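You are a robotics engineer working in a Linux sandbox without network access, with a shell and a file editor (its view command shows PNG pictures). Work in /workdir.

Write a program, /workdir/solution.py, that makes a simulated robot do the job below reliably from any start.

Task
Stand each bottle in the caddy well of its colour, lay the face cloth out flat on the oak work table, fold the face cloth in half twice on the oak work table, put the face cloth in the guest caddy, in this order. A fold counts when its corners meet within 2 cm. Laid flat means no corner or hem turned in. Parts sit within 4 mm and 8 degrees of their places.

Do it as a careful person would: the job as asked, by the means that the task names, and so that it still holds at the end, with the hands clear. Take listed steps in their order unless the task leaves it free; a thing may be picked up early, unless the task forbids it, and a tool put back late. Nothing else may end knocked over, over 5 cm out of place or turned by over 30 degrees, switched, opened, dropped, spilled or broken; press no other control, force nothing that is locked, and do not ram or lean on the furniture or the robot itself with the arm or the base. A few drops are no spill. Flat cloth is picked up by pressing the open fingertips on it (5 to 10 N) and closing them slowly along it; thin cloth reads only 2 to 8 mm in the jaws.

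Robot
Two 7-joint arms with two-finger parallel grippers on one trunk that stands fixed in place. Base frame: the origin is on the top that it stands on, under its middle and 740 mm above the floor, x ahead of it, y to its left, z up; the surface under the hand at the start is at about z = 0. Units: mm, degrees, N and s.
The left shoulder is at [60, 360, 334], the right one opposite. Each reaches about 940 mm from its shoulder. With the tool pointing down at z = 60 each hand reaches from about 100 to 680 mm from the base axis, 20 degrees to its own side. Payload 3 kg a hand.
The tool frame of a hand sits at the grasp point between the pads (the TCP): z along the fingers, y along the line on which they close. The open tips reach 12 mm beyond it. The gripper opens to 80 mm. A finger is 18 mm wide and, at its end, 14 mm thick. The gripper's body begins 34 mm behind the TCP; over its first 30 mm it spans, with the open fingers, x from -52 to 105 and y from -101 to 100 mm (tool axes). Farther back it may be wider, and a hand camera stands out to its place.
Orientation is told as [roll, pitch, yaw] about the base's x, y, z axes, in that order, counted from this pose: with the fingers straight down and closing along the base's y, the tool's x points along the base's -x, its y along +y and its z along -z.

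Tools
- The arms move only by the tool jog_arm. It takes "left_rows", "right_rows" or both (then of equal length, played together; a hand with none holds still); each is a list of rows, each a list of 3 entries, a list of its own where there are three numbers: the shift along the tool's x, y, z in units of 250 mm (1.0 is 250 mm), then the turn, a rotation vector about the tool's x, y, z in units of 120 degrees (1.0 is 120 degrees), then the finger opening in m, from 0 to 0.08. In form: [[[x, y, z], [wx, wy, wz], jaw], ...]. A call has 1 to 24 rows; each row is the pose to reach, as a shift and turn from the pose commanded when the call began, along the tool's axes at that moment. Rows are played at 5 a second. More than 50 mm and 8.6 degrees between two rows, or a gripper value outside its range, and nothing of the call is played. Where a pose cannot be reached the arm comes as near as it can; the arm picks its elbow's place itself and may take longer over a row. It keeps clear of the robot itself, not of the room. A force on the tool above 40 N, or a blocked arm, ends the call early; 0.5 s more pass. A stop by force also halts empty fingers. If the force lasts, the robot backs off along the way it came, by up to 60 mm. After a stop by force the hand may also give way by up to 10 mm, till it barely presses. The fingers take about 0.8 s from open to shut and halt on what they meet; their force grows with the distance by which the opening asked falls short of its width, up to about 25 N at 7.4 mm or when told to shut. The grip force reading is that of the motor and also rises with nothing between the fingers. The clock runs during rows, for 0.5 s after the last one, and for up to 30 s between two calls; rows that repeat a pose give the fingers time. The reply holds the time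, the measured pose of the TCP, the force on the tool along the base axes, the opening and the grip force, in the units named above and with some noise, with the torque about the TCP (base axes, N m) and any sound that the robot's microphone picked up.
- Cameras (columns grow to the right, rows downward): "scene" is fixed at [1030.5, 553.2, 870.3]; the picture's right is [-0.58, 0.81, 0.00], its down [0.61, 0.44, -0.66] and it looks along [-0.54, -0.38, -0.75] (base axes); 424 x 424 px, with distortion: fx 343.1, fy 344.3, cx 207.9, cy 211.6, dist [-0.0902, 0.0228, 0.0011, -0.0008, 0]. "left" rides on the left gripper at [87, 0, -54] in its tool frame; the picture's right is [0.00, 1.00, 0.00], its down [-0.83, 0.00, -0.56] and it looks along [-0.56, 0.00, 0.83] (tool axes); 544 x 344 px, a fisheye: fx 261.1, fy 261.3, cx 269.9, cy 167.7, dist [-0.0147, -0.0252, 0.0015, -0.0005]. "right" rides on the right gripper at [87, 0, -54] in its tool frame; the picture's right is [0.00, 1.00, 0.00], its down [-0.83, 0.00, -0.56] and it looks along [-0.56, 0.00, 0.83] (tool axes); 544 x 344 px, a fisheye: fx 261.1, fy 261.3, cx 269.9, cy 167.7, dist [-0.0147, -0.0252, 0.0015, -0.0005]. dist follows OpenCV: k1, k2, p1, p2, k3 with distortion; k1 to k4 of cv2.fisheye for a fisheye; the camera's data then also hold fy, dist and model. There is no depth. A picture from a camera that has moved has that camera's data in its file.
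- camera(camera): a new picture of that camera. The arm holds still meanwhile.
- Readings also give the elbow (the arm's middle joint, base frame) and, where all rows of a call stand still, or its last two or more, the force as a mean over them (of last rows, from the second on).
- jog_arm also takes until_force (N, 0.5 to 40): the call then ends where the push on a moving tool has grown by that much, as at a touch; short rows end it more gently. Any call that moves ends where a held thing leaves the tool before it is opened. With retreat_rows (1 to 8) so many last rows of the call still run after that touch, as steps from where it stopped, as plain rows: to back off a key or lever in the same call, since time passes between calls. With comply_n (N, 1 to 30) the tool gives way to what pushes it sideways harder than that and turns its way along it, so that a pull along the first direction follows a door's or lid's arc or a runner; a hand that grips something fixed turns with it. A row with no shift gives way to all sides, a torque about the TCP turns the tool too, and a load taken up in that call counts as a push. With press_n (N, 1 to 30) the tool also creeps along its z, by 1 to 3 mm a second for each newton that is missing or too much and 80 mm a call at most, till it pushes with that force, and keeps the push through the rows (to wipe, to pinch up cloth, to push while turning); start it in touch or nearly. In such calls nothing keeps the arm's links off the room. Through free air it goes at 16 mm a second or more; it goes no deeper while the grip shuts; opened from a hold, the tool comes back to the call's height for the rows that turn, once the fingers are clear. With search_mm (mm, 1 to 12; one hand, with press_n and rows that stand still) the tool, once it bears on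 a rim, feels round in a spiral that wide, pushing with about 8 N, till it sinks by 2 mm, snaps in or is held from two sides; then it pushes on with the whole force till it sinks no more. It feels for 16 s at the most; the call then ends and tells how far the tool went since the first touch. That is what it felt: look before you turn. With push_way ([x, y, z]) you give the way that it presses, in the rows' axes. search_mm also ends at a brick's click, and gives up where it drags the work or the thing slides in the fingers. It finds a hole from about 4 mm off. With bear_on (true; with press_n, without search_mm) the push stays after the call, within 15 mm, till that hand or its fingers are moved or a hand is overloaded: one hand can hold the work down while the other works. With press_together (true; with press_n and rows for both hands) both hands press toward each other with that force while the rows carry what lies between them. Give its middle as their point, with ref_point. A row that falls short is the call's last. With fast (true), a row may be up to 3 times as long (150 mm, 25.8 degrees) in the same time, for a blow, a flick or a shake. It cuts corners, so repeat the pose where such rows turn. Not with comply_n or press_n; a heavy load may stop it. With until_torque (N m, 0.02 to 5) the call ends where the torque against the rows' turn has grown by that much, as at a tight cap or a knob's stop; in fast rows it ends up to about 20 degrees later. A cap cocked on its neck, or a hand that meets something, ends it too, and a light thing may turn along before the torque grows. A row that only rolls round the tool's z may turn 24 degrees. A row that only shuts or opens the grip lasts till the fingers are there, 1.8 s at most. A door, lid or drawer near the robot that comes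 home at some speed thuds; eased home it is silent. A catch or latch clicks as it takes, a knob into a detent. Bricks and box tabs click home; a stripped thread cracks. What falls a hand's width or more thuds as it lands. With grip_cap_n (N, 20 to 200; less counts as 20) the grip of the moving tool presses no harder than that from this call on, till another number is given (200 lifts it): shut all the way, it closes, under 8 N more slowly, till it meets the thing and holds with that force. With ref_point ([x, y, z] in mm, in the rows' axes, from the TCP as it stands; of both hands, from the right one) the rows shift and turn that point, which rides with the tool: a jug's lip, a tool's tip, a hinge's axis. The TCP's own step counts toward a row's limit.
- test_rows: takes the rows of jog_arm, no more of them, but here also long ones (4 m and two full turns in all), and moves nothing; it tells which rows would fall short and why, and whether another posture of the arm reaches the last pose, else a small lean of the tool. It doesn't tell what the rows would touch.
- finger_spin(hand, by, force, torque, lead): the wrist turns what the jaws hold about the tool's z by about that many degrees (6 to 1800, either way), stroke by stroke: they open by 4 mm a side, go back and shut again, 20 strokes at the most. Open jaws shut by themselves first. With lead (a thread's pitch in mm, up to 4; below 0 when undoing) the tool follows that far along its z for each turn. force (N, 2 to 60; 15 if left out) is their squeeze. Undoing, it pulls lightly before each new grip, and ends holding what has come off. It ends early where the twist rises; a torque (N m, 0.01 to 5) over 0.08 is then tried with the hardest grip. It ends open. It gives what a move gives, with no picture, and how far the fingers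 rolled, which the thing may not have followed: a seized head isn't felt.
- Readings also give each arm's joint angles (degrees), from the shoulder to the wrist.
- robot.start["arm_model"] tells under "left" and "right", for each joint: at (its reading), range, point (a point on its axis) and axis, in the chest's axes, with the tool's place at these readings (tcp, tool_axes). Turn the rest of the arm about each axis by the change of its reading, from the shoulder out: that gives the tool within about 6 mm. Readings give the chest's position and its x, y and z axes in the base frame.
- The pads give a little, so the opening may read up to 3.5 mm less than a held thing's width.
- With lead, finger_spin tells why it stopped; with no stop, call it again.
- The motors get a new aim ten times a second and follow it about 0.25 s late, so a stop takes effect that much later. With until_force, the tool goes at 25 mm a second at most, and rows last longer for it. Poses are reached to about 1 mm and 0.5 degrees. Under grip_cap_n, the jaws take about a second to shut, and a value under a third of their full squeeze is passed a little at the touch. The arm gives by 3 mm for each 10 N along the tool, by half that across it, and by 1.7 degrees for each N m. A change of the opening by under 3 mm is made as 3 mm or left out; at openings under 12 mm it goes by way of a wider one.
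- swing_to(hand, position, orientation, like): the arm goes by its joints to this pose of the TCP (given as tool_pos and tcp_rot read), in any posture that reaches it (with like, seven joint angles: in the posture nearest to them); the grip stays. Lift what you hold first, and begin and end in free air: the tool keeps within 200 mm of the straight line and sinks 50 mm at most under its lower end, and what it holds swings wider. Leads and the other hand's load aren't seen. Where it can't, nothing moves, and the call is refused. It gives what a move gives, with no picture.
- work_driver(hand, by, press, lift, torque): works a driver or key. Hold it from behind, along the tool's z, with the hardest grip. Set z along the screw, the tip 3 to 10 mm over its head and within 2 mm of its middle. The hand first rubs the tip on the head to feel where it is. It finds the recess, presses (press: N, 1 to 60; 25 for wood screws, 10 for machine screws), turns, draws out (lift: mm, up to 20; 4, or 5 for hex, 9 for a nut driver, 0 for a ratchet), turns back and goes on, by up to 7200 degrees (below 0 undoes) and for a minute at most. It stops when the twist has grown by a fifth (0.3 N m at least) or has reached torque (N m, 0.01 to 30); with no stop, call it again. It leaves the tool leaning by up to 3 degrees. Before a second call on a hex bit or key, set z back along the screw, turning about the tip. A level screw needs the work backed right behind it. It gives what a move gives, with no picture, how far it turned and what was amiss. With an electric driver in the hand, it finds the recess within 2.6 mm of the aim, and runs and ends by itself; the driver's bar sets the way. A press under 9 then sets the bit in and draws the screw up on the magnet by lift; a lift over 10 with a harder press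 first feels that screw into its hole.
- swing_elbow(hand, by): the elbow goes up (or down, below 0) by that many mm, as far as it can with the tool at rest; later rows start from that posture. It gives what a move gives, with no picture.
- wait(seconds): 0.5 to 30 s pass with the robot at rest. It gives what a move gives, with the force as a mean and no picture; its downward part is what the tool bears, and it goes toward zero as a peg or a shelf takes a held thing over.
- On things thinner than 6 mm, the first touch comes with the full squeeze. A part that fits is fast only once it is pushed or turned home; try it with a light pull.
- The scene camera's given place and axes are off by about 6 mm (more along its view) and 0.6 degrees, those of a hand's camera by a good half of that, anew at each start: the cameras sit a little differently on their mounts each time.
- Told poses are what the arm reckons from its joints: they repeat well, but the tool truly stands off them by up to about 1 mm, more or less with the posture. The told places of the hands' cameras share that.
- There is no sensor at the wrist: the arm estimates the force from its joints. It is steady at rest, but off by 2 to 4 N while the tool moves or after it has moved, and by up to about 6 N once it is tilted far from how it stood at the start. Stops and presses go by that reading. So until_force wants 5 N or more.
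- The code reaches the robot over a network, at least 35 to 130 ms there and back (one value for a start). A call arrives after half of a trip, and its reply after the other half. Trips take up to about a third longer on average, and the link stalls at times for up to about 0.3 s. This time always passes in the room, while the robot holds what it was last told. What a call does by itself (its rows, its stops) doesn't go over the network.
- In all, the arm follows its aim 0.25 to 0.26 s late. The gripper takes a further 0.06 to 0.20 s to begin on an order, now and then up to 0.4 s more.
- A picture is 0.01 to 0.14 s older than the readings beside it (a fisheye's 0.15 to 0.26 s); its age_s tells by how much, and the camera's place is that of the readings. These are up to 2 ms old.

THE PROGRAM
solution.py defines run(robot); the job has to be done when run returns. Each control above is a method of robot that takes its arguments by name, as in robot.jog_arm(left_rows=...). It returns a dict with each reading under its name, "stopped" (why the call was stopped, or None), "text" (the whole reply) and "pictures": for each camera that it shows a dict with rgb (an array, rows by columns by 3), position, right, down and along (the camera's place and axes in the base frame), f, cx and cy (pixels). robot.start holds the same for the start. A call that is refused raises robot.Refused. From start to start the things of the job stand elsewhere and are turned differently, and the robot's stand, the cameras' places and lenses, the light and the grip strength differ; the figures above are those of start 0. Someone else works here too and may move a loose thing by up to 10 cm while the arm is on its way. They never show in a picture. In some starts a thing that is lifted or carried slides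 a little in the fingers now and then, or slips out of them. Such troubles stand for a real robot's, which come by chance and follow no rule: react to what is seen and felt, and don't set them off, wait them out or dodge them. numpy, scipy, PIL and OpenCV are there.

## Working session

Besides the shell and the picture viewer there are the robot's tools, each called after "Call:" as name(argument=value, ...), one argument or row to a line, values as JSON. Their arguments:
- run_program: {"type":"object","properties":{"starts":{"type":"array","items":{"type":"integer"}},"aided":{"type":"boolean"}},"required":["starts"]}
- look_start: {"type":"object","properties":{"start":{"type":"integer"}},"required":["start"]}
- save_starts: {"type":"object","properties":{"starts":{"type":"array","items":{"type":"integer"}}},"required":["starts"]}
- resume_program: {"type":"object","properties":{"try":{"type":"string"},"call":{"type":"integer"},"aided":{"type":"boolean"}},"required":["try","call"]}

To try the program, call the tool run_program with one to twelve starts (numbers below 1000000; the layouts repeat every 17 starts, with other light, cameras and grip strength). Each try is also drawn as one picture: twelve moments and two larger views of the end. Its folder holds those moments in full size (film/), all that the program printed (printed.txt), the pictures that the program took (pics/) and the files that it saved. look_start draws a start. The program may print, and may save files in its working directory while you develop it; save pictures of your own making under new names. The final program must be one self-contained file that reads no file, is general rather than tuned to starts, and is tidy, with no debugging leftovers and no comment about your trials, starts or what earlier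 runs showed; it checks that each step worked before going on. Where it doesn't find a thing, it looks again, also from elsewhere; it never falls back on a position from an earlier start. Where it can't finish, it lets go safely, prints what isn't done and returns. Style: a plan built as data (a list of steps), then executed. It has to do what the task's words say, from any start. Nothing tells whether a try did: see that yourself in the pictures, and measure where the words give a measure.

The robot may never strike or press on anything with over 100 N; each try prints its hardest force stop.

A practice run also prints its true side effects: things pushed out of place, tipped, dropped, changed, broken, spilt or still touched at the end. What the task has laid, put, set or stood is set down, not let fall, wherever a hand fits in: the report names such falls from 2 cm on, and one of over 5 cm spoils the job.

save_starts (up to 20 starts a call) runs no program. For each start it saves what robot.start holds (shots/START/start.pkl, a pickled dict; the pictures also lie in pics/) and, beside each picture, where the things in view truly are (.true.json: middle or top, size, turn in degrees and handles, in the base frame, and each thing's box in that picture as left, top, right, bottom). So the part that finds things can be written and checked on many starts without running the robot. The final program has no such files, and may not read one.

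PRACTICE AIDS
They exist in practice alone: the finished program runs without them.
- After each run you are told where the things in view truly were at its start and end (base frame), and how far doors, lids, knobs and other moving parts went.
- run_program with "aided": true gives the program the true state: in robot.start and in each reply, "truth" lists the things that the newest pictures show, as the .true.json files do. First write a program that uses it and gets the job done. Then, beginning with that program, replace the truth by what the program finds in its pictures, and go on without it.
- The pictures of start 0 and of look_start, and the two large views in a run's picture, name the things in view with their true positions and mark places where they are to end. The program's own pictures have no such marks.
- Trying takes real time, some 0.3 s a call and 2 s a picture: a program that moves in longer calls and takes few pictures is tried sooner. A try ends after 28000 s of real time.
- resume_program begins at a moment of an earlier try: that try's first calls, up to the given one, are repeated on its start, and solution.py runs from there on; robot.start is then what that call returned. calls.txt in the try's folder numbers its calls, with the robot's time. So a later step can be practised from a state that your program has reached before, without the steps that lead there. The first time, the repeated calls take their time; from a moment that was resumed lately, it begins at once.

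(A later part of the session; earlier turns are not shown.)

```bash
cd /workdir; cat src/10_head.py src/20_view.py src/30_caddy.py
```

```text
"""Stand five bottles in their caddy wells, then spread, fold and stow a face cloth.

Units are mm and degrees in the base frame. A pose is [x, y, z, roll, pitch, yaw].
"""
import itertools
import math
from contextlib import suppress
from dataclasses import dataclass
from functools import partial
from typing import Callable

import cv2
import numpy as np
from scipy.optimize import least_squares, linear_sum_assignment
from scipy.spatial.transform import Rotation

HANDS = ("left", "right")
SHOULDER = {"left": np.array([60.0, 360.0, 334.0]), "right": np.array([60.0, -360.0, 334.0])}
STRETCH = (240.0, 700.0)                        # usable distance from shoulder to wrist
WRIST_MIDDLE = {"left": -45.0, "right": 45.0}   # yaw against the arm's direction in the middle of the wrist's range
TOOL_DOWN = np.diag([-1.0, 1.0, -1.0])
GRIPPER_BODY = np.array([(-52.0, -101.0, -150.0), (105.0, 101.0, -34.0)])      # a box in the tool's axes
UP = np.array([0.0, 0.0, 1.0])
TABLE_AREA = (110.0, 750.0, -640.0, 620.0)      # x and y limits of the searched table top

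HUES = {"orange": 28.0, "green": 106.0, "blue": 215.0, "purple": 290.0, "pink": 352.0}
CLOTH_HUE = 172.0
OAK = np.array([1.0, 0.73, 0.46])               # red, green and blue of oak under even light

BOTTLE_RADIUS = 13.7
TALL_BOTTLE = (58.0, 78.0, 10.0)                # height of the body, whole height, radius of the cap
BOTTLE_SHAPES = {"pink": (44.0, 64.0, 10.0)}
WELL_PITCH, WELL_RADIUS, WELL_TOP, CADDY_FLOOR = 44.0, 14.7, 28.0, 5.0
LABEL_BEHIND, BAY_BEHIND = 32.0, 155.0          # from the row of wells to the labels and the cloth bay
CADDY_HALF_WIDTH, CADDY_BEHIND, CADDY_AHEAD = 116.0, 267.0, 28.0
CLOTH_SIDE = 300.0


class Failure(Exception):
    """A step that cannot be done."""


class Setback(Exception):
    """An attempt that went wrong and is worth another."""


# ---------------------------------------------------------------- geometry

def pose(xy, z, yaw=0.0, pitch=0.0, roll=0.0):
    return np.array([xy[0], xy[1], z, roll, pitch, yaw], float)


def axes(p):
    return Rotation.from_euler("xyz", p[3:], degrees=True).as_matrix() @ TOOL_DOWN


def heading(angle):
    return np.array([math.cos(math.radians(angle)), math.sin(math.radians(angle))])


def bearing(v):
    return math.degrees(math.atan2(v[1], v[0]))


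def wrap(angle, period=360.0):
    return (angle + period / 2) % period - period / 2


def length(v):
    return float(np.linalg.norm(v))


def unit(v):
    return np.asarray(v, float) / max(length(v), 1e-9)


def across(v):
    """A level direction turned a quarter to the left."""
    return np.array([-v[1], v[0]])


def circle(count):
    angles = np.linspace(0, 2 * np.pi, count, endpoint=False)
    return np.stack([np.cos(angles), np.sin(angles)], -1)


def at_height(xy, z):
    xy = np.asarray(xy, float)
    return np.concatenate([xy, np.broadcast_to(z, xy.shape[:-1])[..., None]], -1)


def stretch(hand, p):
    """Distance from the shoulder to the wrist's centre at a tool pose."""
    along = axes(p)[:, 2]
    to_shoulder = SHOULDER[hand] - (p[:3] - 207 * along)
    axial = to_shoulder @ along
    return math.hypot(axial, length(to_shoulder - axial * along) - 88)


def azimuth(hand, p):
    return bearing(p[:2] - SHOULDER[hand][:2])


def wrist_turn(hand, p):
    """How far a pose turns the wrist from the middle of its range."""
    return wrap(p[5] - azimuth(hand, p) - WRIST_MIDDLE[hand])


def reaches(hand, *poses):
    return all(STRETCH[0] <= stretch(hand, p) <= STRETCH[1] and abs(wrist_turn(hand, p)) < 155 for p in poses)


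def hand_room(p, opening, points):
    """Distance from the fingers and the gripper's body to the nearest of some points."""
    local = (points - p[:3]) @ axes(p)
    fingers = np.array([(-10, -opening / 2 - 20, -34), (10, opening / 2 + 20, 12)])
    return min(np.linalg.norm(local - np.clip(local, *box), axis=1).min(initial=99.0) for box in (fingers, GRIPPER_BODY))


def at_level(p, z):
    return np.array([p[0], p[1], z, *p[3:]])


def shifted(p, by):
    return p + [*by, 0, 0, 0, 0]


def raised(p, by):
    return p + [0, 0, by, 0, 0, 0]


# ---------------------------------------------------------------- pictures

def sample(image, pixels):
    """Interpolated values of an image at an array of pixel positions."""
    flat = pixels.reshape(-1, 2).astype(np.float32)
    rows = np.pad(flat, ((0, -len(flat) % 1024), (0, 0))).reshape(-1, 1024, 2)
    values = cv2.remap(image, rows[..., 0], rows[..., 1], cv2.INTER_LINEAR)
    return values.reshape(-1, *image.shape[2:])[:len(flat)].reshape(*pixels.shape[:-1], *image.shape[2:])


def ramp(values, low, high):
    return np.clip((values - low) / (high - low), 0.0, 1.0)


def oak_gains(rgb):
    """Channel gains that take a camera's colour cast out, from the oak in a picture."""
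    hue, saturation, value = cv2.split(cv2.cvtColor(cv2.blur(rgb, (5, 5)).astype(np.float32), cv2.COLOR_RGB2HSV))
    oak = (hue > 18) & (hue < 45) & (saturation > 0.35) & (value > 70) & (value < 245)
    if oak.sum() < 500:
        return np.ones(3)
    colours = rgb[oak] + 1.0
    return (OAK / np.median(colours / colours[:, :1], axis=0)) ** 0.8


class View:
    """A hand camera's picture. `mount` corrects the camera's told place: a shift and a turn in its own axes."""

    def __init__(self, picture, mount, gains, opening):
        self.picture = picture
        self.focal = np.array([picture["f"], picture["fy"]], float)
        self.middle = np.array([picture["cx"], picture["cy"]], float)
        self.lens = np.array(picture["dist"], float)
        self.remount(mount)
        self.rgb = cv2.GaussianBlur(picture["rgb"].astype(np.float32), (0, 0), 0.7)
        self.log = np.log(self.rgb + 8)
        balanced = self.rgb * np.asarray(gains, np.float32)
        self.hue, self.saturation, self.value = cv2.split(cv2.cvtColor(balanced, cv2.COLOR_RGB2HSV))
        self.glare = ramp(self.rgb.max(2), 225, 250)
        self.clear = self._clear_of_hand(opening)

    def remount(self, mount):
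        told = Rotation.from_matrix([self.picture[k] for k in ("right", "down", "along")]).as_matrix()
        self.origin = np.array(self.picture["position"], float) + told.T @ mount[:3]
        self.frame = Rotation.from_rotvec(mount[3:], degrees=True).as_matrix() @ told

    def _clear_of_hand(self, opening):
        """1 inside the lens's circle where neither the fingers nor the gripper's body show."""
        v, u = np.indices(self.hue.shape)
        u, v = (u - self.middle[0]) / self.focal[0], (v - self.middle[1]) / self.focal[1]
        aside = np.abs(u) - opening / 215
        fingers = (v > 0.24) & (aside > -0.05) & (aside < 0.17 + 1.2 * (v - 0.24))
        return ((np.hypot(u, v) < 1.0) & (v < 0.53 - 0.17 * u * u) & ~fingers).astype(np.float32)

    def _bend(self, angle):
        a2 = np.minimum(angle, 1.35) ** 2
        return 1 + a2 * (self.lens[0] + a2 * (self.lens[1] + a2 * (self.lens[2] + a2 * self.lens[3])))

    def project(self, points):
        local = (np.asarray(points, float) - self.origin) @ self.frame.T
        aside = np.hypot(local[..., 0], local[..., 1]) + 1e-9
        angle = np.arctan2(aside, local[..., 2])
        return local[..., :2] * (angle * self._bend(angle) / aside)[..., None] * self.focal + self.middle

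    def rays(self, pixels):
        flat = (np.asarray(pixels, float) - self.middle) / self.focal
        bent = np.hypot(flat[..., 0], flat[..., 1]) + 1e-9
        angle = bent
        for _ in range(6):
            angle = bent / self._bend(angle)
        return np.concatenate([flat * (np.sin(angle) / bent)[..., None], np.cos(angle)[..., None]], -1) @ self.frame

    def on_level(self, pixels, z):
        rays = self.rays(pixels)
        return self.origin[:2] + rays[..., :2] * ((z - self.origin[2]) / np.minimum(rays[..., 2:], -1e-3))

    def at(self, image, points):
        return sample(image, self.project(points))

    def tinted(self, hue, spread, saturation):
        near = ramp(np.abs(wrap(self.hue - hue)), spread + 5, spread - 5)
        vivid = self.saturation / (saturation * (1 - 0.4 * self.glare))
        return near * ramp(vivid, 0.6, 1.2) * ramp(self.value, 15, 30) * self.clear

    def evidence(self, colour):
        """How much each pixel looks like a bottle's colour, the cloth or bare oak, from 0 to 1."""
        if colour == "cloth":
            return self.tinted(CLOTH_HUE, 27, 0.17)
        if colour == "oak":
            return self.tinted(34 + 10 * self.glare, 20 + 10 * self.glare, 0.27)
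        if colour == "orange":
            warmth = self.log[..., 0] - self.log[..., 2]
            brown = (np.abs(wrap(self.hue - 30)) < 18) & (self.saturation > 0.3) & (self.clear > 0)
            oak = np.percentile(warmth[brown], 60) if brown.any() else 0.8
            return ramp(warmth - oak, 0.2, 0.55) * self.tinted(24 + 8 * self.glare, 16 + 8 * self.glare, 0.4)
        spread, saturation = {"green": (38, 0.28), "blue": (18, 0.33), "purple": (35, 0.22), "pink": (17, 0.22)}[colour]
        return self.tinted(HUES[colour], spread, saturation)


class Grid:
    """A raster on the table: rows run along x, columns along y."""

    def __init__(self, area, cell):
        self.corner, self.cell = np.array([area[0], area[2]], float), cell
        xs, ys = np.arange(area[0], area[1], cell), np.arange(area[2], area[3], cell)
        self.xy = np.stack(np.meshgrid(xs, ys, indexing="ij"), -1)

    def place(self, pixels):
        return self.corner + np.asarray(pixels, float)[..., ::-1] * self.cell

    def at(self, image, xy):
        return sample(image.astype(np.float32), ((np.asarray(xy, float) - self.corner) / self.cell)[..., ::-1])

    def peak(self, score):
        return self.xy[np.unravel_index(np.argmax(score), score.shape)], float(score.max())


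def steepest(profiles):
    """Sub-sample index and size of the largest value in each row."""
    best = np.clip(profiles.argmax(1), 1, profiles.shape[1] - 2)
    before, peak, after = (profiles[np.arange(len(best)), best + k] for k in (-1, 0, 1))
    return best + np.clip(0.5 * (before - after) / np.minimum(before - 2 * peak + after, -1e-9), -1, 1), peak


# ---------------------------------------------------------------- the caddy

@dataclass
class Caddy:
    middle: np.ndarray      # the middle well
    yaw: float              # from the cloth bay toward the wells
    colours: list           # of the wells, from right to left

    def point(self, out, left):
        return self.middle + np.multiply.outer(out, heading(self.yaw)) + np.multiply.outer(left, heading(self.yaw + 90))

    def left_of(self, colour):
        return (self.colours.index(colour) - 2) * WELL_PITCH

    def well(self, colour):
        return self.point(0.0, self.left_of(colour))

    @property
    def bay(self):
        return self.point(-BAY_BEHIND, 0.0)

    def label(self, left):
        """Points on the label of the well that lies so far to the left."""
        out, aside = np.meshgrid(np.linspace(-9, 9, 5) - LABEL_BEHIND, np.linspace(-15, 15, 7))
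        return at_height(self.point(out, left + aside), WELL_TOP)

    def rims(self):
        """Points on top of its walls and of the block with the wells."""
        outs, lefts = np.arange(-CADDY_BEHIND, CADDY_AHEAD + 1, 5.0), np.linspace(-CADDY_HALF_WIDTH, CADDY_HALF_WIDTH, 30)
        out, left = np.meshgrid(outs, lefts)
        solid = (out == outs[0]) | (out > -50) | (np.abs(left) == CADDY_HALF_WIDTH)
        return at_height(self.point(out[solid], left[solid]), WELL_TOP)

    def local(self, places):
        return (places - self.middle) @ heading(self.yaw), (places - self.middle) @ heading(self.yaw + 90)

    def on_well_block(self, places):
        out, left = self.local(places)
        return (np.abs(out + 12) < 48) & (np.abs(left) < 135)

    def in_bay(self, places):
        out, left = self.local(places)
        return (np.abs(out + BAY_BEHIND) < CADDY_BEHIND - BAY_BEHIND) & (np.abs(left) < CADDY_HALF_WIDTH)


def find_caddy(view, near=None):
    """The row of five coloured labels with the wells beside it, or None. `near` is where it last stood."""
    grid = Grid(TABLE_AREA, 2.0)
    top = at_height(grid.xy, WELL_TOP)
    shares = [cv2.blur(view.at(view.evidence(colour), top), (7, 7)) for colour in HUES]
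    light = view.at(view.log.mean(2), top)
    hollow = np.clip(cv2.blur(light, (21, 21)) - cv2.blur(light, (9, 9)), 0, 0.3)
    hollow *= cv2.erode(view.at(view.clear, top), np.ones((21, 21)))
    places = grid.xy[cv2.dilate(np.max(shares, axis=0), np.ones((5, 5))) > 0.3]
    yaws = np.arange(-180.0, 180.0, 3.0)
    if near:
        places = places[np.linalg.norm(places - near.middle, axis=1) < 170]
        yaws = near.yaw + np.arange(-45.0, 46.0, 3.0)
    if not len(places):
        return None
    lefts, best = np.arange(-2, 3) * WELL_PITCH, (0.0, None, None)
    for yaw in yaws:
        row = places[:, None] + np.multiply.outer(lefts, heading(yaw + 90))
        labels = np.minimum(np.dstack([grid.at(share, row) for share in shares]), 0.6)
        score = np.minimum(labels.max(2).sum(1), labels.max(1).sum(1))
        score += 2 * grid.at(hollow, row + LABEL_BEHIND * heading(yaw)).sum(1)
        if score.max() > best[0]:
            best = (score.max(), places[score.argmax()], yaw)
    if best[0] < (1.7 if near else 3.4):
        return None
    caddy = Caddy(best[1] + LABEL_BEHIND * heading(best[2]), best[2], [])
    caddy = centre_on_labels(view, caddy)
    misfit = [[np.median(np.abs(wrap(view.at(view.hue, caddy.label(left)) - hue))) for hue in HUES.values()] for left in lefts]
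    caddy.colours = [list(HUES)[k] for k in linear_sum_assignment(np.array(misfit))[1]]
    return caddy


def centre_on_labels(view, caddy):
    """Shift and turn a rough estimate until the labels' borders fit."""
    border = [(s * 12.3, a, s, 0) for s in (-1, 1) for a in np.linspace(-16, 16, 5)]
    border += [(a, s * 20.3, 0, s) for s in (-1, 1) for a in np.linspace(-8, 8, 3)]
    border = np.array([(o - LABEL_BEHIND, l + k * WELL_PITCH, no, nl) for k in range(-2, 3) for o, l, no, nl in border])
    for span, turn in ((14.0, 5.0), (2.0, 1.0)):
        steps = np.linspace(-span, span, 15)
        shifts = np.stack(np.meshgrid(steps, steps), -1).reshape(-1, 1, 2)
        best = (-1.0, caddy)
        for yaw in caddy.yaw + np.linspace(-turn, turn, 9):
            trial = Caddy(caddy.middle, yaw, caddy.colours)
            inner, outer = (view.at(view.log, at_height(trial.point(*(border[:, :2] + d * border[:, 2:]).T) + shifts, WELL_TOP))
                            for d in (-2.0, 1.5))
            score = np.minimum(np.linalg.norm(inner - outer, axis=2), 0.9).mean(1)
            if score.max() > best[0]:
                best = (score.max(), Caddy(caddy.middle + shifts[score.argmax(), 0], yaw, caddy.colours))
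        caddy = best[1]
    return caddy


def trace_well(view, guess, slack=5.0):
    """The centre of an empty well near `guess` and the pixels of its rim, or None."""
    ring = circle(48)
    light = view.log.mean(2)
    steps = np.arange(-slack, slack + 0.1, 1.0)
    centres = guess + np.stack(np.meshgrid(steps, steps), -1).reshape(-1, 1, 2)
    inner, outer = (view.at(light, at_height(centres + (WELL_RADIUS + d) * ring, WELL_TOP)) for d in (-1.5, 1.5))
    centre = centres[np.minimum(outer - inner, 0.6).mean(1).argmax(), 0]
    radii = WELL_RADIUS + np.arange(-3, 3.01, 0.25)
    spokes = at_height(centre + ring[:, None] * radii[:, None], WELL_TOP)
    index, rise = steepest(np.gradient(cv2.blur(view.at(view.rgb.mean(2), spokes), (3, 1)), axis=1))
    contrast = view.at(light, spokes[:, -3]) - view.at(light, spokes[:, 2])
    good = (contrast > 0.15) & (view.at(view.clear, spokes[:, -1]) > 0.9)
    if good.sum() < 30:
        return None
    rim = (centre + ring * (radii[0] + 0.25 * index)[:, None])[good]
    fit = least_squares(lambda c: np.linalg.norm(rim - c[:2], axis=1) - c[2], [*centre, WELL_RADIUS], loss="cauchy", f_scale=0.3)
    near = np.abs(fit.fun) < 0.8
    if near.sum() < 28 or abs(fit.x[2] - WELL_RADIUS) > 1.5:
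        return None
    return fit.x[:2], view.project(at_height(rim[near], WELL_TOP))


def calibrate(views, caddy):
    """The camera's mount error and the caddy's place, from the wells seen in several views."""
    rims = []
    for view in views:
        for left in np.arange(-2, 3) * WELL_PITCH:
            found = trace_well(view, caddy.point(0.0, left), slack=10.0)
            if found:
                rims.append((view, left, found[1]))
    if len(rims) < 3 * len(views):
        return None

    def misfit(p):
        for view in views:
            view.remount(p[:6])
        trial = Caddy(p[6:8], p[8], caddy.colours)
        off = [np.linalg.norm(view.on_level(rim, WELL_TOP) - trial.point(0.0, left), axis=1) - p[9] for view, left, rim in rims]
        return np.concatenate(off + [p[:3] / 4.0, p[3:6] / 0.5])

    fit = least_squares(misfit, [0] * 6 + [*caddy.middle, caddy.yaw, WELL_RADIUS], loss="soft_l1", f_scale=0.5)
    return fit.x[:6], Caddy(fit.x[6:8], fit.x[8], caddy.colours)
```

```bash
cd /workdir; cat src/40_bottle.py src/50_cloth.py
```

```text
# ---------------------------------------------------------------- the bottles

@dataclass
class Bottle:
    colour: str
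    foot: np.ndarray        # the middle of its bottom
    axis: np.ndarray        # from the bottom toward the cap

    @property
    def shape(self):
        """Height of the body, whole height and the cap's radius."""
        return BOTTLE_SHAPES.get(self.colour, TALL_BOTTLE)

    @property
    def upright(self):
        return self.axis[2] > 0.9

    @property
    def middle(self):
        return self.foot + self.axis * self.shape[1] / 2

    def skin(self):
        """Rings of points round its bottom, waist, shoulder and cap."""
        body, height, cap = self.shape
        side = unit(np.cross(self.axis, (1.0, 0.0, 0.0) if self.upright else UP))
        ring = circle(16) @ [side, np.cross(self.axis, side)]
        levels = ((0.0, BOTTLE_RADIUS), (body / 2, BOTTLE_RADIUS), (body, BOTTLE_RADIUS), (height, cap))
        return np.concatenate([self.foot + h * self.axis + radius * ring for h, radius in levels])

    def freedom(self):
        """The ways in which a loose bottle may differ from this one.

        Each is a shift of the foot, a change of the axis and the usual size of that move.
        """
        still, half = np.zeros(3), self.shape[1] / 2
        moves = [((1, 0, 0), still, 8.0), ((0, 1, 0), still, 8.0), (UP, still, 4.0 if self.upright else 10.0)]
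        if not self.upright:
            side = unit(np.cross(UP, self.axis))
            moves += [(-half * side, side, 0.4), (-half * UP, UP, 0.08)]
        return moves

    def moved(self, moves, amounts):
        shifts, leans, _ = (np.array(column, float) for column in zip(*moves))
        return Bottle(self.colour, self.foot + amounts @ shifts, unit(self.axis + amounts @ leans))

    def tool_pitch(self):
        """For a bottle in the tool's axes: the pitch of the tool at which it is upright."""
        return math.degrees(math.atan2(self.axis[0], -self.axis[2]))

    def reversed(self):
        return Bottle(self.colour, self.foot + self.axis * self.shape[1], -self.axis)

    def in_tool(self, p):
        return Bottle(self.colour, axes(p).T @ (self.foot - p[:3]), axes(p).T @ self.axis)

    def in_room(self, p):
        return Bottle(self.colour, p[:3] + axes(p) @ self.foot, axes(p) @ self.axis)


def bottle_likeness(view, evidence, shape, feet, axis):
    """For each foot position: how well the colour fills a bottle's outline and stops at it."""
    body, height, cap = shape
    sight = feet + axis * height / 2 - view.origin
    side = np.cross(sight, axis)
    side /= np.linalg.norm(side, axis=-1, keepdims=True) + 1e-9
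    away = np.cross(axis, side)

    def mean(spots):
        spots = np.array(spots, float)
        points = feet[:, None] + spots[:, :1] * axis + spots[:, 1:2] * side[:, None] + spots[:, 2:] * away[:, None]
        return view.at(evidence, points).mean(1)

    low = mean([(4, -9, -9), (3, 0, -12.5), (4, 9, -9), (7, 0, -13)])
    waist = mean([(body * h, s, 0) for h in (0.3, 0.55, 0.85) for s in (-11, 11)])
    high = mean([(h, s, a) for h, a in ((body + 3, -10), (height - 8, -8), (height - 3, 0), (height - 3, 6)) for s in (-6, 6)])
    beside = mean([(h, s, 0) for h in (5, body / 2, body) for s in (-19, 19)] + [(height - 4, s * (cap + 4), 0) for s in (-1, 1)])
    beyond = mean([(h, s, a) for h, a in ((-4, -19), (-10, -27), (height + 4, 15), (height + 10, 22)) for s in (-5, 5)])
    return 0.35 * low + 0.2 * waist + 0.45 * high - 0.5 * beside - 0.5 * beyond


def find_bottle(view, colour, caddy, area=TABLE_AREA, cell=5.0):
    """The likeliest bottle of a colour within an area, with its score: one on the table, one on a thing, one lying."""
    evidence = view.evidence(colour)
    places = Grid(area, cell).xy.reshape(-1, 2)
    shape = BOTTLE_SHAPES.get(colour, TALL_BOTTLE)
    near_colour = cv2.dilate(evidence, np.ones((25, 25)))
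    standing, standing_high = ([(UP, z + shape[1] / 2)] for z in (3.0, 26.0))
    lying = [(at_height(way, 0.0), z) for way in circle(24) for z in (16.0, 38.0)]
    found = []
    for postures, handicap in ((standing, 0.0), (standing_high, 0.1), (lying, 0.12)):
        best = (0.0, None)
        for axis, z in postures:
            middles = at_height(places, z)
            feet = middles[view.at(near_colour, middles) > 0.5] - axis * shape[1] / 2
            if len(feet):
                score = bottle_likeness(view, evidence, shape, feet, axis) - handicap - 0.3 * caddy.on_well_block(feet[:, :2])
                if score.max() > best[0]:
                    best = (score.max(), Bottle(colour, feet[score.argmax()], axis))
        found.append(best)
    return found


def examine_bottle(view, rough, caddy):
    """Locate a bottle closely in a picture from nearby. Returns the share of its outline that was found, and the bottle."""
    x, y = rough.middle[:2]
    fits = [(0.0, 0.0, None)]
    for score, guess in find_bottle(view, rough.colour, caddy, (x - 130, x + 130, y - 130, y + 130), 3.0):
        if score > 0.3:
            for trial in [guess] if guess.upright else [guess, guess.reversed()]:
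                found, bottle = fit_bottle(view, trial, trial.freedom(), (12, 7, 4, 2.5))
                fits.append((found + 0.2 * score, found, bottle))
    return max(fits, key=lambda fit: fit[0])[1:]


def rim_points(bottle, eye):
    """Points on the edges of a bottle that show from `eye`: height on the axis, radius, outward way, is a rim."""
    body, height, cap = bottle.shape
    to_eye = eye - bottle.foot
    eye_height = to_eye @ bottle.axis
    flat = to_eye - eye_height * bottle.axis
    toward = unit(flat)
    side = np.cross(bottle.axis, toward)
    limb = math.acos(min(BOTTLE_RADIUS / max(length(flat), 1e-6), 1.0))
    full = np.linspace(0, 2 * np.pi, 28, endpoint=False)
    marks = [(0.0, BOTTLE_RADIUS, a, 1) for a in (full if eye_height < 0 else np.linspace(-0.85, 0.85, 16) * limb)]
    marks += [(h, BOTTLE_RADIUS, a, 0) for h in np.linspace(4, body - 4, 12) for a in (-limb, limb)]
    marks += [(height, cap, a, 1) for a in (full if eye_height > height else np.linspace(-1.2, 1.2, 12))]
    if not bottle.upright:
        marks += [(h, cap, a, 0) for h in np.linspace(height - 9, height - 2, 6) for a in (-limb, limb)]
    heights, radii, angles, rims = np.array(marks).T
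    return heights, radii, np.outer(np.cos(angles), toward) + np.outer(np.sin(angles), side), rims > 0


def fit_bottle(view, bottle, moves, spans=(7, 4, 2.5), above=-99.0):
    """Fit a bottle's outline, from a height upward, to the edges in a picture.

    Returns the share of the outline that was found, and the bottle.
    """
    sizes = np.array([move[2] for move in moves])
    amounts, found = np.zeros(len(moves)), 0.0
    for span in spans:
        guess = bottle.moved(moves, amounts)
        heights, radii, outward, rims = rim_points(guess, view.origin)
        around = outward * radii[:, None]
        points = guess.foot + np.outer(heights, guess.axis) + around
        pixels = view.project(points)
        tangent = view.project(points + np.where(rims[:, None], np.cross(guess.axis, outward), guess.axis)) - pixels
        normal = tangent[:, ::-1] * [1, -1] / np.linalg.norm(tangent, axis=1, keepdims=True)
        steps = np.arange(-span, span + 0.01, 0.5)
        profiles = sample(np.sqrt(view.rgb), pixels[:, None] + normal[:, None] * steps[:, None])
        slope = np.gradient(profiles, axis=1)
        change = np.linalg.norm(slope - 0.6 * slope.mean(2, keepdims=True), axis=2)
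        index, strength = steepest(change * np.exp(-0.5 * (steps / span) ** 2))
        visible = (sample(view.clear, pixels) > 0.9) & (points[:, 2] > above)
        used = visible & (strength > 0.06)
        if used.sum() < 12:
            return 0.0, guess
        edges = pixels + normal * (steps[0] + 0.5 * index)[:, None]

        def misfit(trial_amounts):
            trial = bottle.moved(moves, trial_amounts)
            off = ((view.project(trial.foot + np.outer(heights, trial.axis) + around) - edges) * normal).sum(1)
            return np.concatenate([span / 3 * np.arctan(off[used] * 3 / span), 2 * trial_amounts / sizes])

        fit = least_squares(misfit, amounts)
        amounts, found = fit.x, (np.abs(fit.fun[:used.sum()]) < 0.9).sum() / visible.sum()
    return found, bottle.moved(moves, amounts)


def fit_held_bottle(view, tool, held):
    """A gripped bottle in the tool's axes, by the picture; it may have slid or swung between the pads."""
    across, closing, _ = axes(tool).T
    guess = held.in_room(tool)
    swing = (-length(held.foot) * across, across, 0.02)
    moves = [(across, (0, 0, 0), 3.0), (closing, (0, 0, 0), 1.0), (UP, (0, 0, 0), 0.3), swing]
    found, bottle = fit_bottle(view, guess, moves, (10, 5, 2.5))
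    if found < 0.7:
        trials = [guess.moved(moves, np.array([0, 0, -down, lean])) for down in (0, 5, 10) for lean in np.linspace(-0.3, 0.3, 7)]
        found, bottle = max((fit_bottle(view, trial, moves, (10, 5, 2.5)) for trial in trials), key=lambda fit: fit[0])
    note("held", held.colour, found, bottle.in_tool(tool).foot - held.foot, bottle.in_tool(tool).tool_pitch())
    return bottle.in_tool(tool) if found >= 0.7 else held


# ---------------------------------------------------------------- the cloth

@dataclass
class Outline:
    rim: np.ndarray         # points round the cloth, anticlockwise and 2 mm apart
    whole: bool             # all of it was in view

    @property
    def middle(self):
        moments = cv2.moments(self.rim.astype(np.float32))
        return np.array([moments["m10"], moments["m01"]]) / moments["m00"]

    def inward(self, span=4):
        along = np.roll(self.rim, -span, 0) - np.roll(self.rim, span, 0)
        return along[:, ::-1] * [-1, 1] / (np.linalg.norm(along, axis=1, keepdims=True) + 1e-9)

    def corners(self):
        """Indices of the points where the rim juts out, the sharpest first."""
        chord = (np.roll(self.rim, -10, 0) + np.roll(self.rim, 10, 0)) / 2
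        jut = ((chord - self.rim) * self.inward(10)).sum(1)
        peaks = np.flatnonzero((jut > 6) & (jut >= np.max([np.roll(jut, k) for k in range(-8, 9)], axis=0)))
        return peaks[np.argsort(-jut[peaks])]

    def run(self, start, end):
        """The rim anticlockwise from one place to another."""
        a, b = (np.linalg.norm(self.rim - place, axis=1).argmin() for place in (start, end))
        return np.vstack([start, np.roll(self.rim, -a, 0)[1:(b - a) % len(self.rim)], end])

    def hems(self, shortest, longest):
        """Stretches of the rim that run nearly straight from corner to corner."""
        found = []
        for start, end in itertools.permutations(self.rim[self.corners()], 2):
            run = self.run(start, end)
            if shortest < length(end - start) < longest and np.abs((run - start) @ across(unit(end - start))).max() < 20:
                found.append(run)
        return found

    def _meeting(self, corner, ways, near, far):
        """Where the lines meet that fit the rim on both sides of a rough corner."""
        normals, offsets = [], []
        for way in ways:
            along, aside = (self.rim - corner) @ way, (self.rim - corner) @ across(way)
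            on = (along > near) & (along < far) & (np.abs(aside) < np.minimum(along, 35))
            slope, offset = np.polyfit(along[on], aside[on], 1) if on.sum() > 8 else (0.0, 0.0)
            normals.append(across(way) - np.clip(slope, -0.4, 0.4) * way)
            offsets.append(offset)
        return corner + np.linalg.solve(normals, offsets)

    def quad(self):
        """Its corners if it is four-sided (near right, far right, far left, near left), and how far it is from that."""
        centre, _, angle = cv2.minAreaRect(self.rim.astype(np.float32))
        ways = [heading(wrap(angle, 90.0) + turn) for turn in (0, 90, 180, 270)]
        half = [((self.rim - centre) @ way).max() for way in ways]
        corners = np.array([self._meeting(centre - half[k] * ways[k] - half[k - 3] * ways[k - 3], (ways[k], ways[k - 3]), 20, 70)
                            for k in range(4)])
        off_sides = max(abs(cv2.pointPolygonTest(corners.astype(np.float32), tuple(point), True)) for point in self.rim)
        off_corners = np.linalg.norm(corners[:, None] - self.rim, axis=2).min(1).max()
        return corners, max(off_sides, off_corners)

    def is_rectangle(self, depth, width, slack, rough):
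        """Whether its sides have these lengths, and the rim keeps within `rough` of them."""
        corners, misfit = self.quad()
        sides = np.linalg.norm(np.roll(corners, -1, 0) - corners, axis=1)
        note("quad", corners.round(1).tolist(), sides, misfit, "cloth")
        return misfit < rough and bool((np.abs(sides - [depth, width] * 2) < slack).all())

    def still_there(self, view, point):
        """Whether a picture shows the rim near a point where this outline has it."""
        near = np.linalg.norm(self.rim - point, axis=1) < 110
        inner, outer = (at_height(self.rim + d * self.inward(), 8.0)[near] for d in (14, -14))
        seen = (view.at(view.clear, inner) > 0.9) & (view.at(view.clear, outer) > 0.9)
        cloth = view.evidence("cloth")
        agreed = (view.at(cloth, inner) > 0.3) & (view.at(cloth, outer) < 0.5)
        note("there", seen.sum(), agreed[seen].sum())
        return agreed[seen].sum() >= 0.5 * seen.sum()


def evenly(loop, step=2.0):
    """A closed line, smoothed a little and with its points evenly spaced."""
    loop = np.mean([np.roll(loop, k, 0) for k in (-1, 0, 1)], axis=0)
    loop = np.vstack([loop, loop[:1]])
    way = np.concatenate([[0], np.cumsum(np.linalg.norm(np.diff(loop, axis=0), axis=1))])
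    return np.stack([np.interp(np.arange(0, way[-1], step), way, column) for column in loop.T], -1)


def trace_cloth(view, z):
    """The outline of the cloth, taken to lie at height z, or None."""
    grid = Grid(TABLE_AREA, 2.0)
    mask = (cv2.blur(view.at(view.evidence("cloth"), at_height(grid.xy, z)), (3, 3)) > 0.5).astype(np.uint8)
    mask = cv2.morphologyEx(cv2.morphologyEx(mask, cv2.MORPH_OPEN, np.ones((3, 3))), cv2.MORPH_CLOSE, np.ones((7, 7)))
    contour = max(cv2.findContours(mask, cv2.RETR_EXTERNAL, cv2.CHAIN_APPROX_NONE)[0], key=cv2.contourArea, default=None)
    if contour is None or cv2.contourArea(contour) * grid.cell ** 2 < 4000:
        return None
    rim = grid.place(contour[:, 0])
    rough = Outline(evenly(rim if cv2.contourArea(rim.astype(np.float32), True) > 0 else rim[::-1]), False)
    steps = np.arange(-7.0, 5.1, 0.5)
    lines = at_height(rough.rim[:, None] + rough.inward()[:, None] * steps[:, None], z)
    teal = view.at(view.rgb @ np.float32([-1.0, 0.5, 0.5]), lines)
    index, _ = steepest(np.gradient(cv2.blur(teal, (5, 3)), axis=1))
    rim = rough.rim + rough.inward() * (steps[0] + 0.5 * index)[:, None]
    return Outline(evenly(rim), bool((view.at(view.clear, lines[:, 0]) > 0.5).all()))
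```

```bash
cd /workdir; cat src/70_job.py
```

```text
# ---------------------------------------------------------------- the job: caddy and bottles

OVERVIEW = pose((450, -20), 330, 0, 17)
CADDY_LOOKOUTS = [pose((420, -350), 300, 0, 20), pose((470, -200), 340, 0, 25), pose((470, -480), 340, 0, 25)]
BOTTLE_LOOKOUTS = [("right", pose((400, 190), 270, 90, 0)), ("left", pose((420, 420), 260, 0, 15)),
                   ("right", pose((450, -350), 300, 0, 25)), ("right", pose((360, -80), 300, 0, 34)),
                   ("left", pose((560, 330), 300, 0, 20)), ("right", pose((560, -200), 300, 90, 20))]
GRIP_HEIGHT, HOVER, CARRY = 56.0, 122.0, 155.0
ERECTING_PITCH = -22.0      # a lying bottle gripped at this pitch can be stood up with the hand clear of the table


class BottleWork:
    def __init__(self, rig):
        self.rig = rig
        self.caddy = None
        self.loose = {}         # the bottles outside the caddy, as last seen
        self.stood = []
        self.overview = None
        self.laid_at = np.full(2, np.inf)

    def find_the_caddy(self):
        """Find the caddy; its wells also serve to correct the right camera's mount."""
        rig = self.rig
        for lookout in CADDY_LOOKOUTS:
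            rig.travel({"right": lookout, "left": PARK["left"]}, 200, jaw=80)
            first = rig.look("right")
            caddy = find_caddy(first)
            if not caddy:
                continue
            views = [first]
            for out, left, z, yaw, pitch in ((0, 0, 150, -60, 20), (15, 0, 135, 0, 0), (0, -10, 150, 90, 20), (0, 60, 125, 90, 0)):
                rig.travel({"right": pose(caddy.point(out, left), z, caddy.yaw + yaw, pitch)})
                views.append(rig.look("right"))
            result = calibrate(views, caddy)
            if result:
                rig.mount["right"], self.caddy = result
                note("calib", *result)
                return
        raise Failure("the caddy was not found")

    def follow_caddy(self):
        """Look whether the caddy still stands where it stood. Returns the picture."""
        for lookout in CADDY_LOOKOUTS:
            view = self.rig.look_from("right", lookout)
            caddy = find_caddy(view, self.caddy)
            if caddy:
                note("caddy", caddy.middle - self.caddy.middle, caddy.yaw)
                if length(caddy.middle - self.caddy.middle) > 3 or abs(caddy.yaw - self.caddy.yaw) > 2:
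                    self.caddy = Caddy(caddy.middle, caddy.yaw, self.caddy.colours)
                return view
        raise Failure("the caddy was not found again")

    def look_for_bottles(self):
        """Look round until each bottle that is still to be stood has been seen."""
        wanted = [colour for colour in HUES if colour not in self.stood and colour not in self.loose]
        best = {colour: (0.0, None) for colour in wanted}
        for hand, lookout in [("right", OVERVIEW)] + BOTTLE_LOOKOUTS:
            view = self.rig.look_from(hand, lookout)
            if lookout is OVERVIEW:
                self.overview = view
            for colour in wanted:
                found = find_bottle(view, colour, self.caddy)
                note("survey", colour, [(round(s, 2), b and b.middle[:2].round()) for s, b in found])
                best[colour] = max(best[colour], *found, key=lambda candidate: candidate[0])
            if all(score > 0.45 for score, _ in best.values()):
                break
        self.loose.update({colour: bottle for colour, (score, bottle) in best.items() if score > 0.25})
        if not self.loose:
            raise Failure("not found: the " + " and the ".join(wanted) + " bottle")

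    def grips(self, bottle, obstacles):
        """Ways to grip a bottle within reach and clear of the obstacles, as (merit, hand, pose), best first."""
        if bottle.upright:
            point = at_height(bottle.foot[:2], max(GRIP_HEIGHT, bottle.foot[2] + 48))
            turns = (0, -20, 20, -40, 40, -65, 65, -90)
            options = [(abs(turn) / 30, "right", self.caddy.yaw + 90 + turn, 0) for turn in turns]
            options += [(4 + abs(turn) / 30 + pitch / 8, hand, azimuth(hand, point) + turn, pitch)
                        for hand in HANDS for turn in turns for pitch in (0, 10, 20, 30)]
        else:
            point = bottle.foot + bottle.axis * min(bottle.shape[0] - 2, 48)
            point[2] = max(point[2], BOTTLE_RADIUS) + 2
            yaw = bearing(-bottle.axis)
            options = [(9 + pitch / 8 + 3 * (hand == "left"), hand, yaw + turn, pitch)
                       for hand in HANDS for turn in (0, 180) for pitch in (0, 20, 35)]
            if length(bottle.middle[:2] - self.laid_at) < 50:
                options.append((3, "right", yaw, ERECTING_PITCH))
        ranked = []
        for cost, hand, yaw, pitch in options:
            grip = pose(point, point[2], yaw, pitch)
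            room = hand_room(grip, 52, obstacles)
            if room > 0 and reaches(hand, grip, at_level(grip, CARRY)):
                ranked.append((min(room, 7) - cost, hand, grip))
        return sorted(ranked, key=lambda option: -option[0])

    def obstacles(self, colour):
        others = [bottle for bottle in self.loose.values() if bottle.colour != colour]
        others += [self.seated(other) for other in self.stood]
        return np.concatenate([np.zeros((0, 3))] + [bottle.skin() for bottle in others])

    def seated(self, colour):
        return Bottle(colour, at_height(self.caddy.well(colour), CADDY_FLOOR), UP)

    def easiest_bottle(self):
        merits = {}
        for colour, bottle in self.loose.items():
            for merit, _, grip in self.grips(bottle, self.obstacles(colour))[:1]:
                merits[colour] = merit - length(grip[:2] - SHOULDER["right"][:2]) / 40
        if not merits:
            self.loose.clear()
            raise Setback("no bottle is within reach")
        return max(merits, key=merits.get)

    def pick_bottle(self, colour):
        """Look closely at a bottle and grip it. Returns the hand, and the bottle in its tool's axes."""
        rig = self.rig
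        bottle, sure, hand, hover, choice = self.loose.pop(colour), False, None, None, 0
        for _ in range(6):
            options = self.grips(bottle, self.obstacles(colour))
            options = [option for option in options if option[1] == hand] or options
            if not options:
                self.loose[colour] = bottle
                raise Setback(f"the {colour} bottle is out of reach")
            grip = options[0][2]
            if sure and options[0][1] == hand and length(grip[:2] - hover[:2]) < 15:
                break
            _, hand, hover = options[choice % len(options)]
            rig.make_way_for(hand)
            rig.travel({hand: at_level(hover, HOVER)}, HOVER + 10, jaw=52)
            found, seen = examine_bottle(rig.look(hand), bottle, self.caddy)
            note("hover", colour, hand, hover[3:], found, seen and seen.middle, seen and seen.axis)
            if not seen:
                raise Setback(f"the {colour} bottle is not where it was seen")
            confirmed = choice > 0 and length(seen.foot - bottle.foot) < 7 and seen.axis @ bottle.axis > 0.95
            bottle, sure = seen, found > (0.5 if confirmed else 0.75)
            choice = 0 if sure else choice + 3
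        else:
            raise Setback(f"the {colour} bottle is hard to make out")
        rig.move({hand: [at_level(grip, HOVER), raised(grip, 40)]})
        if not rig.touch(hand, grip, force=9):
            rig.settle(hand, grip, 0.5)
        here = rig.pose(hand)
        if here[2] < grip[2] + 6:
            rig.grip([hand], 0)
        if not 22 < rig.width(hand) < 31:
            rig.grip([hand], 52)
            rig.move({hand: at_level(here, HOVER)})
            raise Setback(f"the {colour} bottle was missed")
        held = bottle.in_tool(here)
        held.foot[1] = 0.0
        held.axis = unit([held.axis[0], 0.0, held.axis[2]])
        if abs(grip[4] - ERECTING_PITCH) < 1:
            held = Bottle(colour, at_height(bottle.foot[:2], BOTTLE_RADIUS), at_height(heading(grip[5] + 180), 0.0)).in_tool(here)
        return hand, held

    def free_places(self):
        """Places on the table beside the caddy, those with most bare oak round them first."""
        grid = Grid((300.0, 720.0, -300.0, 400.0), 6.0)
        bare = cv2.blur(self.overview.at(self.overview.evidence("oak"), at_height(grid.xy, 0.0)), (3, 3)) > 0.5
        bare &= (grid.xy - self.caddy.middle) @ heading(self.caddy.yaw + 90) > CADDY_HALF_WIDTH
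        for bottle in self.loose.values():
            bare &= np.linalg.norm(grid.xy - bottle.middle[:2], axis=2) > 40
        specks = cv2.morphologyEx((~bare).astype(np.uint8), cv2.MORPH_OPEN, np.ones((7, 7)))
        room = cv2.distanceTransform(np.pad(1 - specks, 1), cv2.DIST_L2, 5)[1:-1, 1:-1] * grid.cell
        merit = np.minimum(room, 115) - 0.05 * np.linalg.norm(grid.xy - (560, 50), axis=2)
        return grid.xy.reshape(-1, 2)[np.argsort(-merit.ravel())]

    def set_down(self, hand, held):
        """Put a bottle on a free place for a better grip: upright if this grip allows it, else lying."""
        rig, here = self.rig, self.rig.pose(hand)
        upright = -30 < held.tool_pitch() < 75
        for place in self.free_places():
            away = azimuth(hand, place)
            if upright:
                goal = pose(place, 0.0, away + (165 if held.tool_pitch() > 45 else 0), held.tool_pitch())
            else:
                goal = pose(place, 0.0, away - 15 + here[5] - bearing(held.in_room(here).axis), here[4])
            goal[2] = -held.in_room(goal).skin()[:, 2].min()
            if reaches(hand, goal, at_level(goal, CARRY)) and reaches("right", pose(place, CARRY + 20), pose(place, 10.0)):
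                break
        note("set down", held.colour, goal)
        rig.move({hand: [at_level(here, CARRY), at_level(goal, CARRY), raised(goal, 14)]})
        rig.touch(hand, raised(goal, -10), 6, step=3)
        here = rig.pose(hand)
        rig.grip([hand], 52)
        back = here - np.concatenate([60 * axes(here)[:, 2], np.zeros(3)])
        rig.move({hand: [back, at_level(back, CARRY), pose(back, CARRY, here[5])]})
        self.loose[held.colour] = held.in_room(here)
        self.laid_at = place

    def seat_bottle(self, held):
        """Stand a bottle that the right hand holds in its well. False if it still holds it."""
        rig, colour, yaw = self.rig, held.colour, self.caddy.yaw + 90
        rig.travel({"right": pose(self.caddy.well(colour) + 40 * heading(yaw), CARRY, yaw)}, CARRY)
        view = rig.look("right")
        fitted = fit_held_bottle(view, rig.pose("right"), held)
        held.foot, held.axis = fitted.foot, fitted.axis
        if view.at(view.evidence(colour), self.caddy.label(self.caddy.left_of(colour))).mean() < 0.2:
            return False
        traced = trace_well(view, self.caddy.well(colour), slack=8.0)
        note("well", colour, traced and traced[0] - self.caddy.well(colour))
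        if traced:
            self.caddy.middle = self.caddy.middle + traced[0] - self.caddy.well(colour)
        if abs(held.tool_pitch()) > 4:
            return False
        foot = held.in_room(pose((0, 0), 0, yaw)).foot
        over = pose(self.caddy.well(colour) - foot[:2], WELL_TOP + 5 - foot[2], yaw)
        floor = CADDY_FLOOR - foot[2]
        rig.move({"right": [at_level(over, CARRY), over]}, rest=2)
        rig.settle("right", over, 0.25)
        rig.touch("right", at_level(over, floor - 4), 7, step=3)
        note("down", rig.pose("right")[2] - floor)
        if floor + 12 < rig.pose("right")[2] < over[2]:
            rig.play({"right": [(rig.pose("right"), 0)] * 24}, press_n=8, search_mm=4)
            note("search", rig.pose("right")[:2] - over[:2], rig.pose("right")[2] - floor)
        if rig.pose("right")[2] > floor + 12:
            rig.move({"right": at_level(rig.pose("right"), CARRY)})
            return False
        rig.grip(["right"], 42)
        rig.move({"right": raised(rig.pose("right"), 70)}, rest=2)
        if not self.stands_in_well(rig.look("right"), colour):
            raise Setback(f"the {colour} bottle is not in its well")
        self.stood.append(colour)
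        return True

    def stands_in_well(self, view, colour):
        bottle = self.seated(colour)
        found, fitted = fit_bottle(view, bottle, bottle.freedom()[:2], above=WELL_TOP + 4)
        cap = np.concatenate([bottle.skin()[-16:] - h * UP for h in (5.0, 10.0, 15.0)])
        coloured = view.at(view.evidence(colour), cap).mean()
        note("stands", colour, found, fitted.foot - bottle.foot, coloured)
        return coloured > (0.15 if found > 0.8 and length(fitted.foot - bottle.foot) < 5 else 0.4)

    def stand_a_bottle(self):
        """Stand the easiest of the loose bottles in its well, or put it where it can be gripped for that."""
        if len(self.loose) + len(self.stood) < len(HUES):
            self.look_for_bottles()
        hand, held = self.pick_bottle(self.easiest_bottle())
        for_the_well = hand == "right" and abs(held.tool_pitch()) < 4
        if for_the_well and (self.seat_bottle(held) or self.seat_bottle(held)):
            return
        self.set_down(hand, held)
        if for_the_well:
            self.follow_caddy()

    def look_over_wells(self):
        view = self.follow_caddy()
        self.stood = [colour for colour in self.stood if self.stands_in_well(view, colour)]

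    def found_caddy(self):
        return self.caddy is not None

    def have_stood(self, count):
        return len(self.stood) >= count
```

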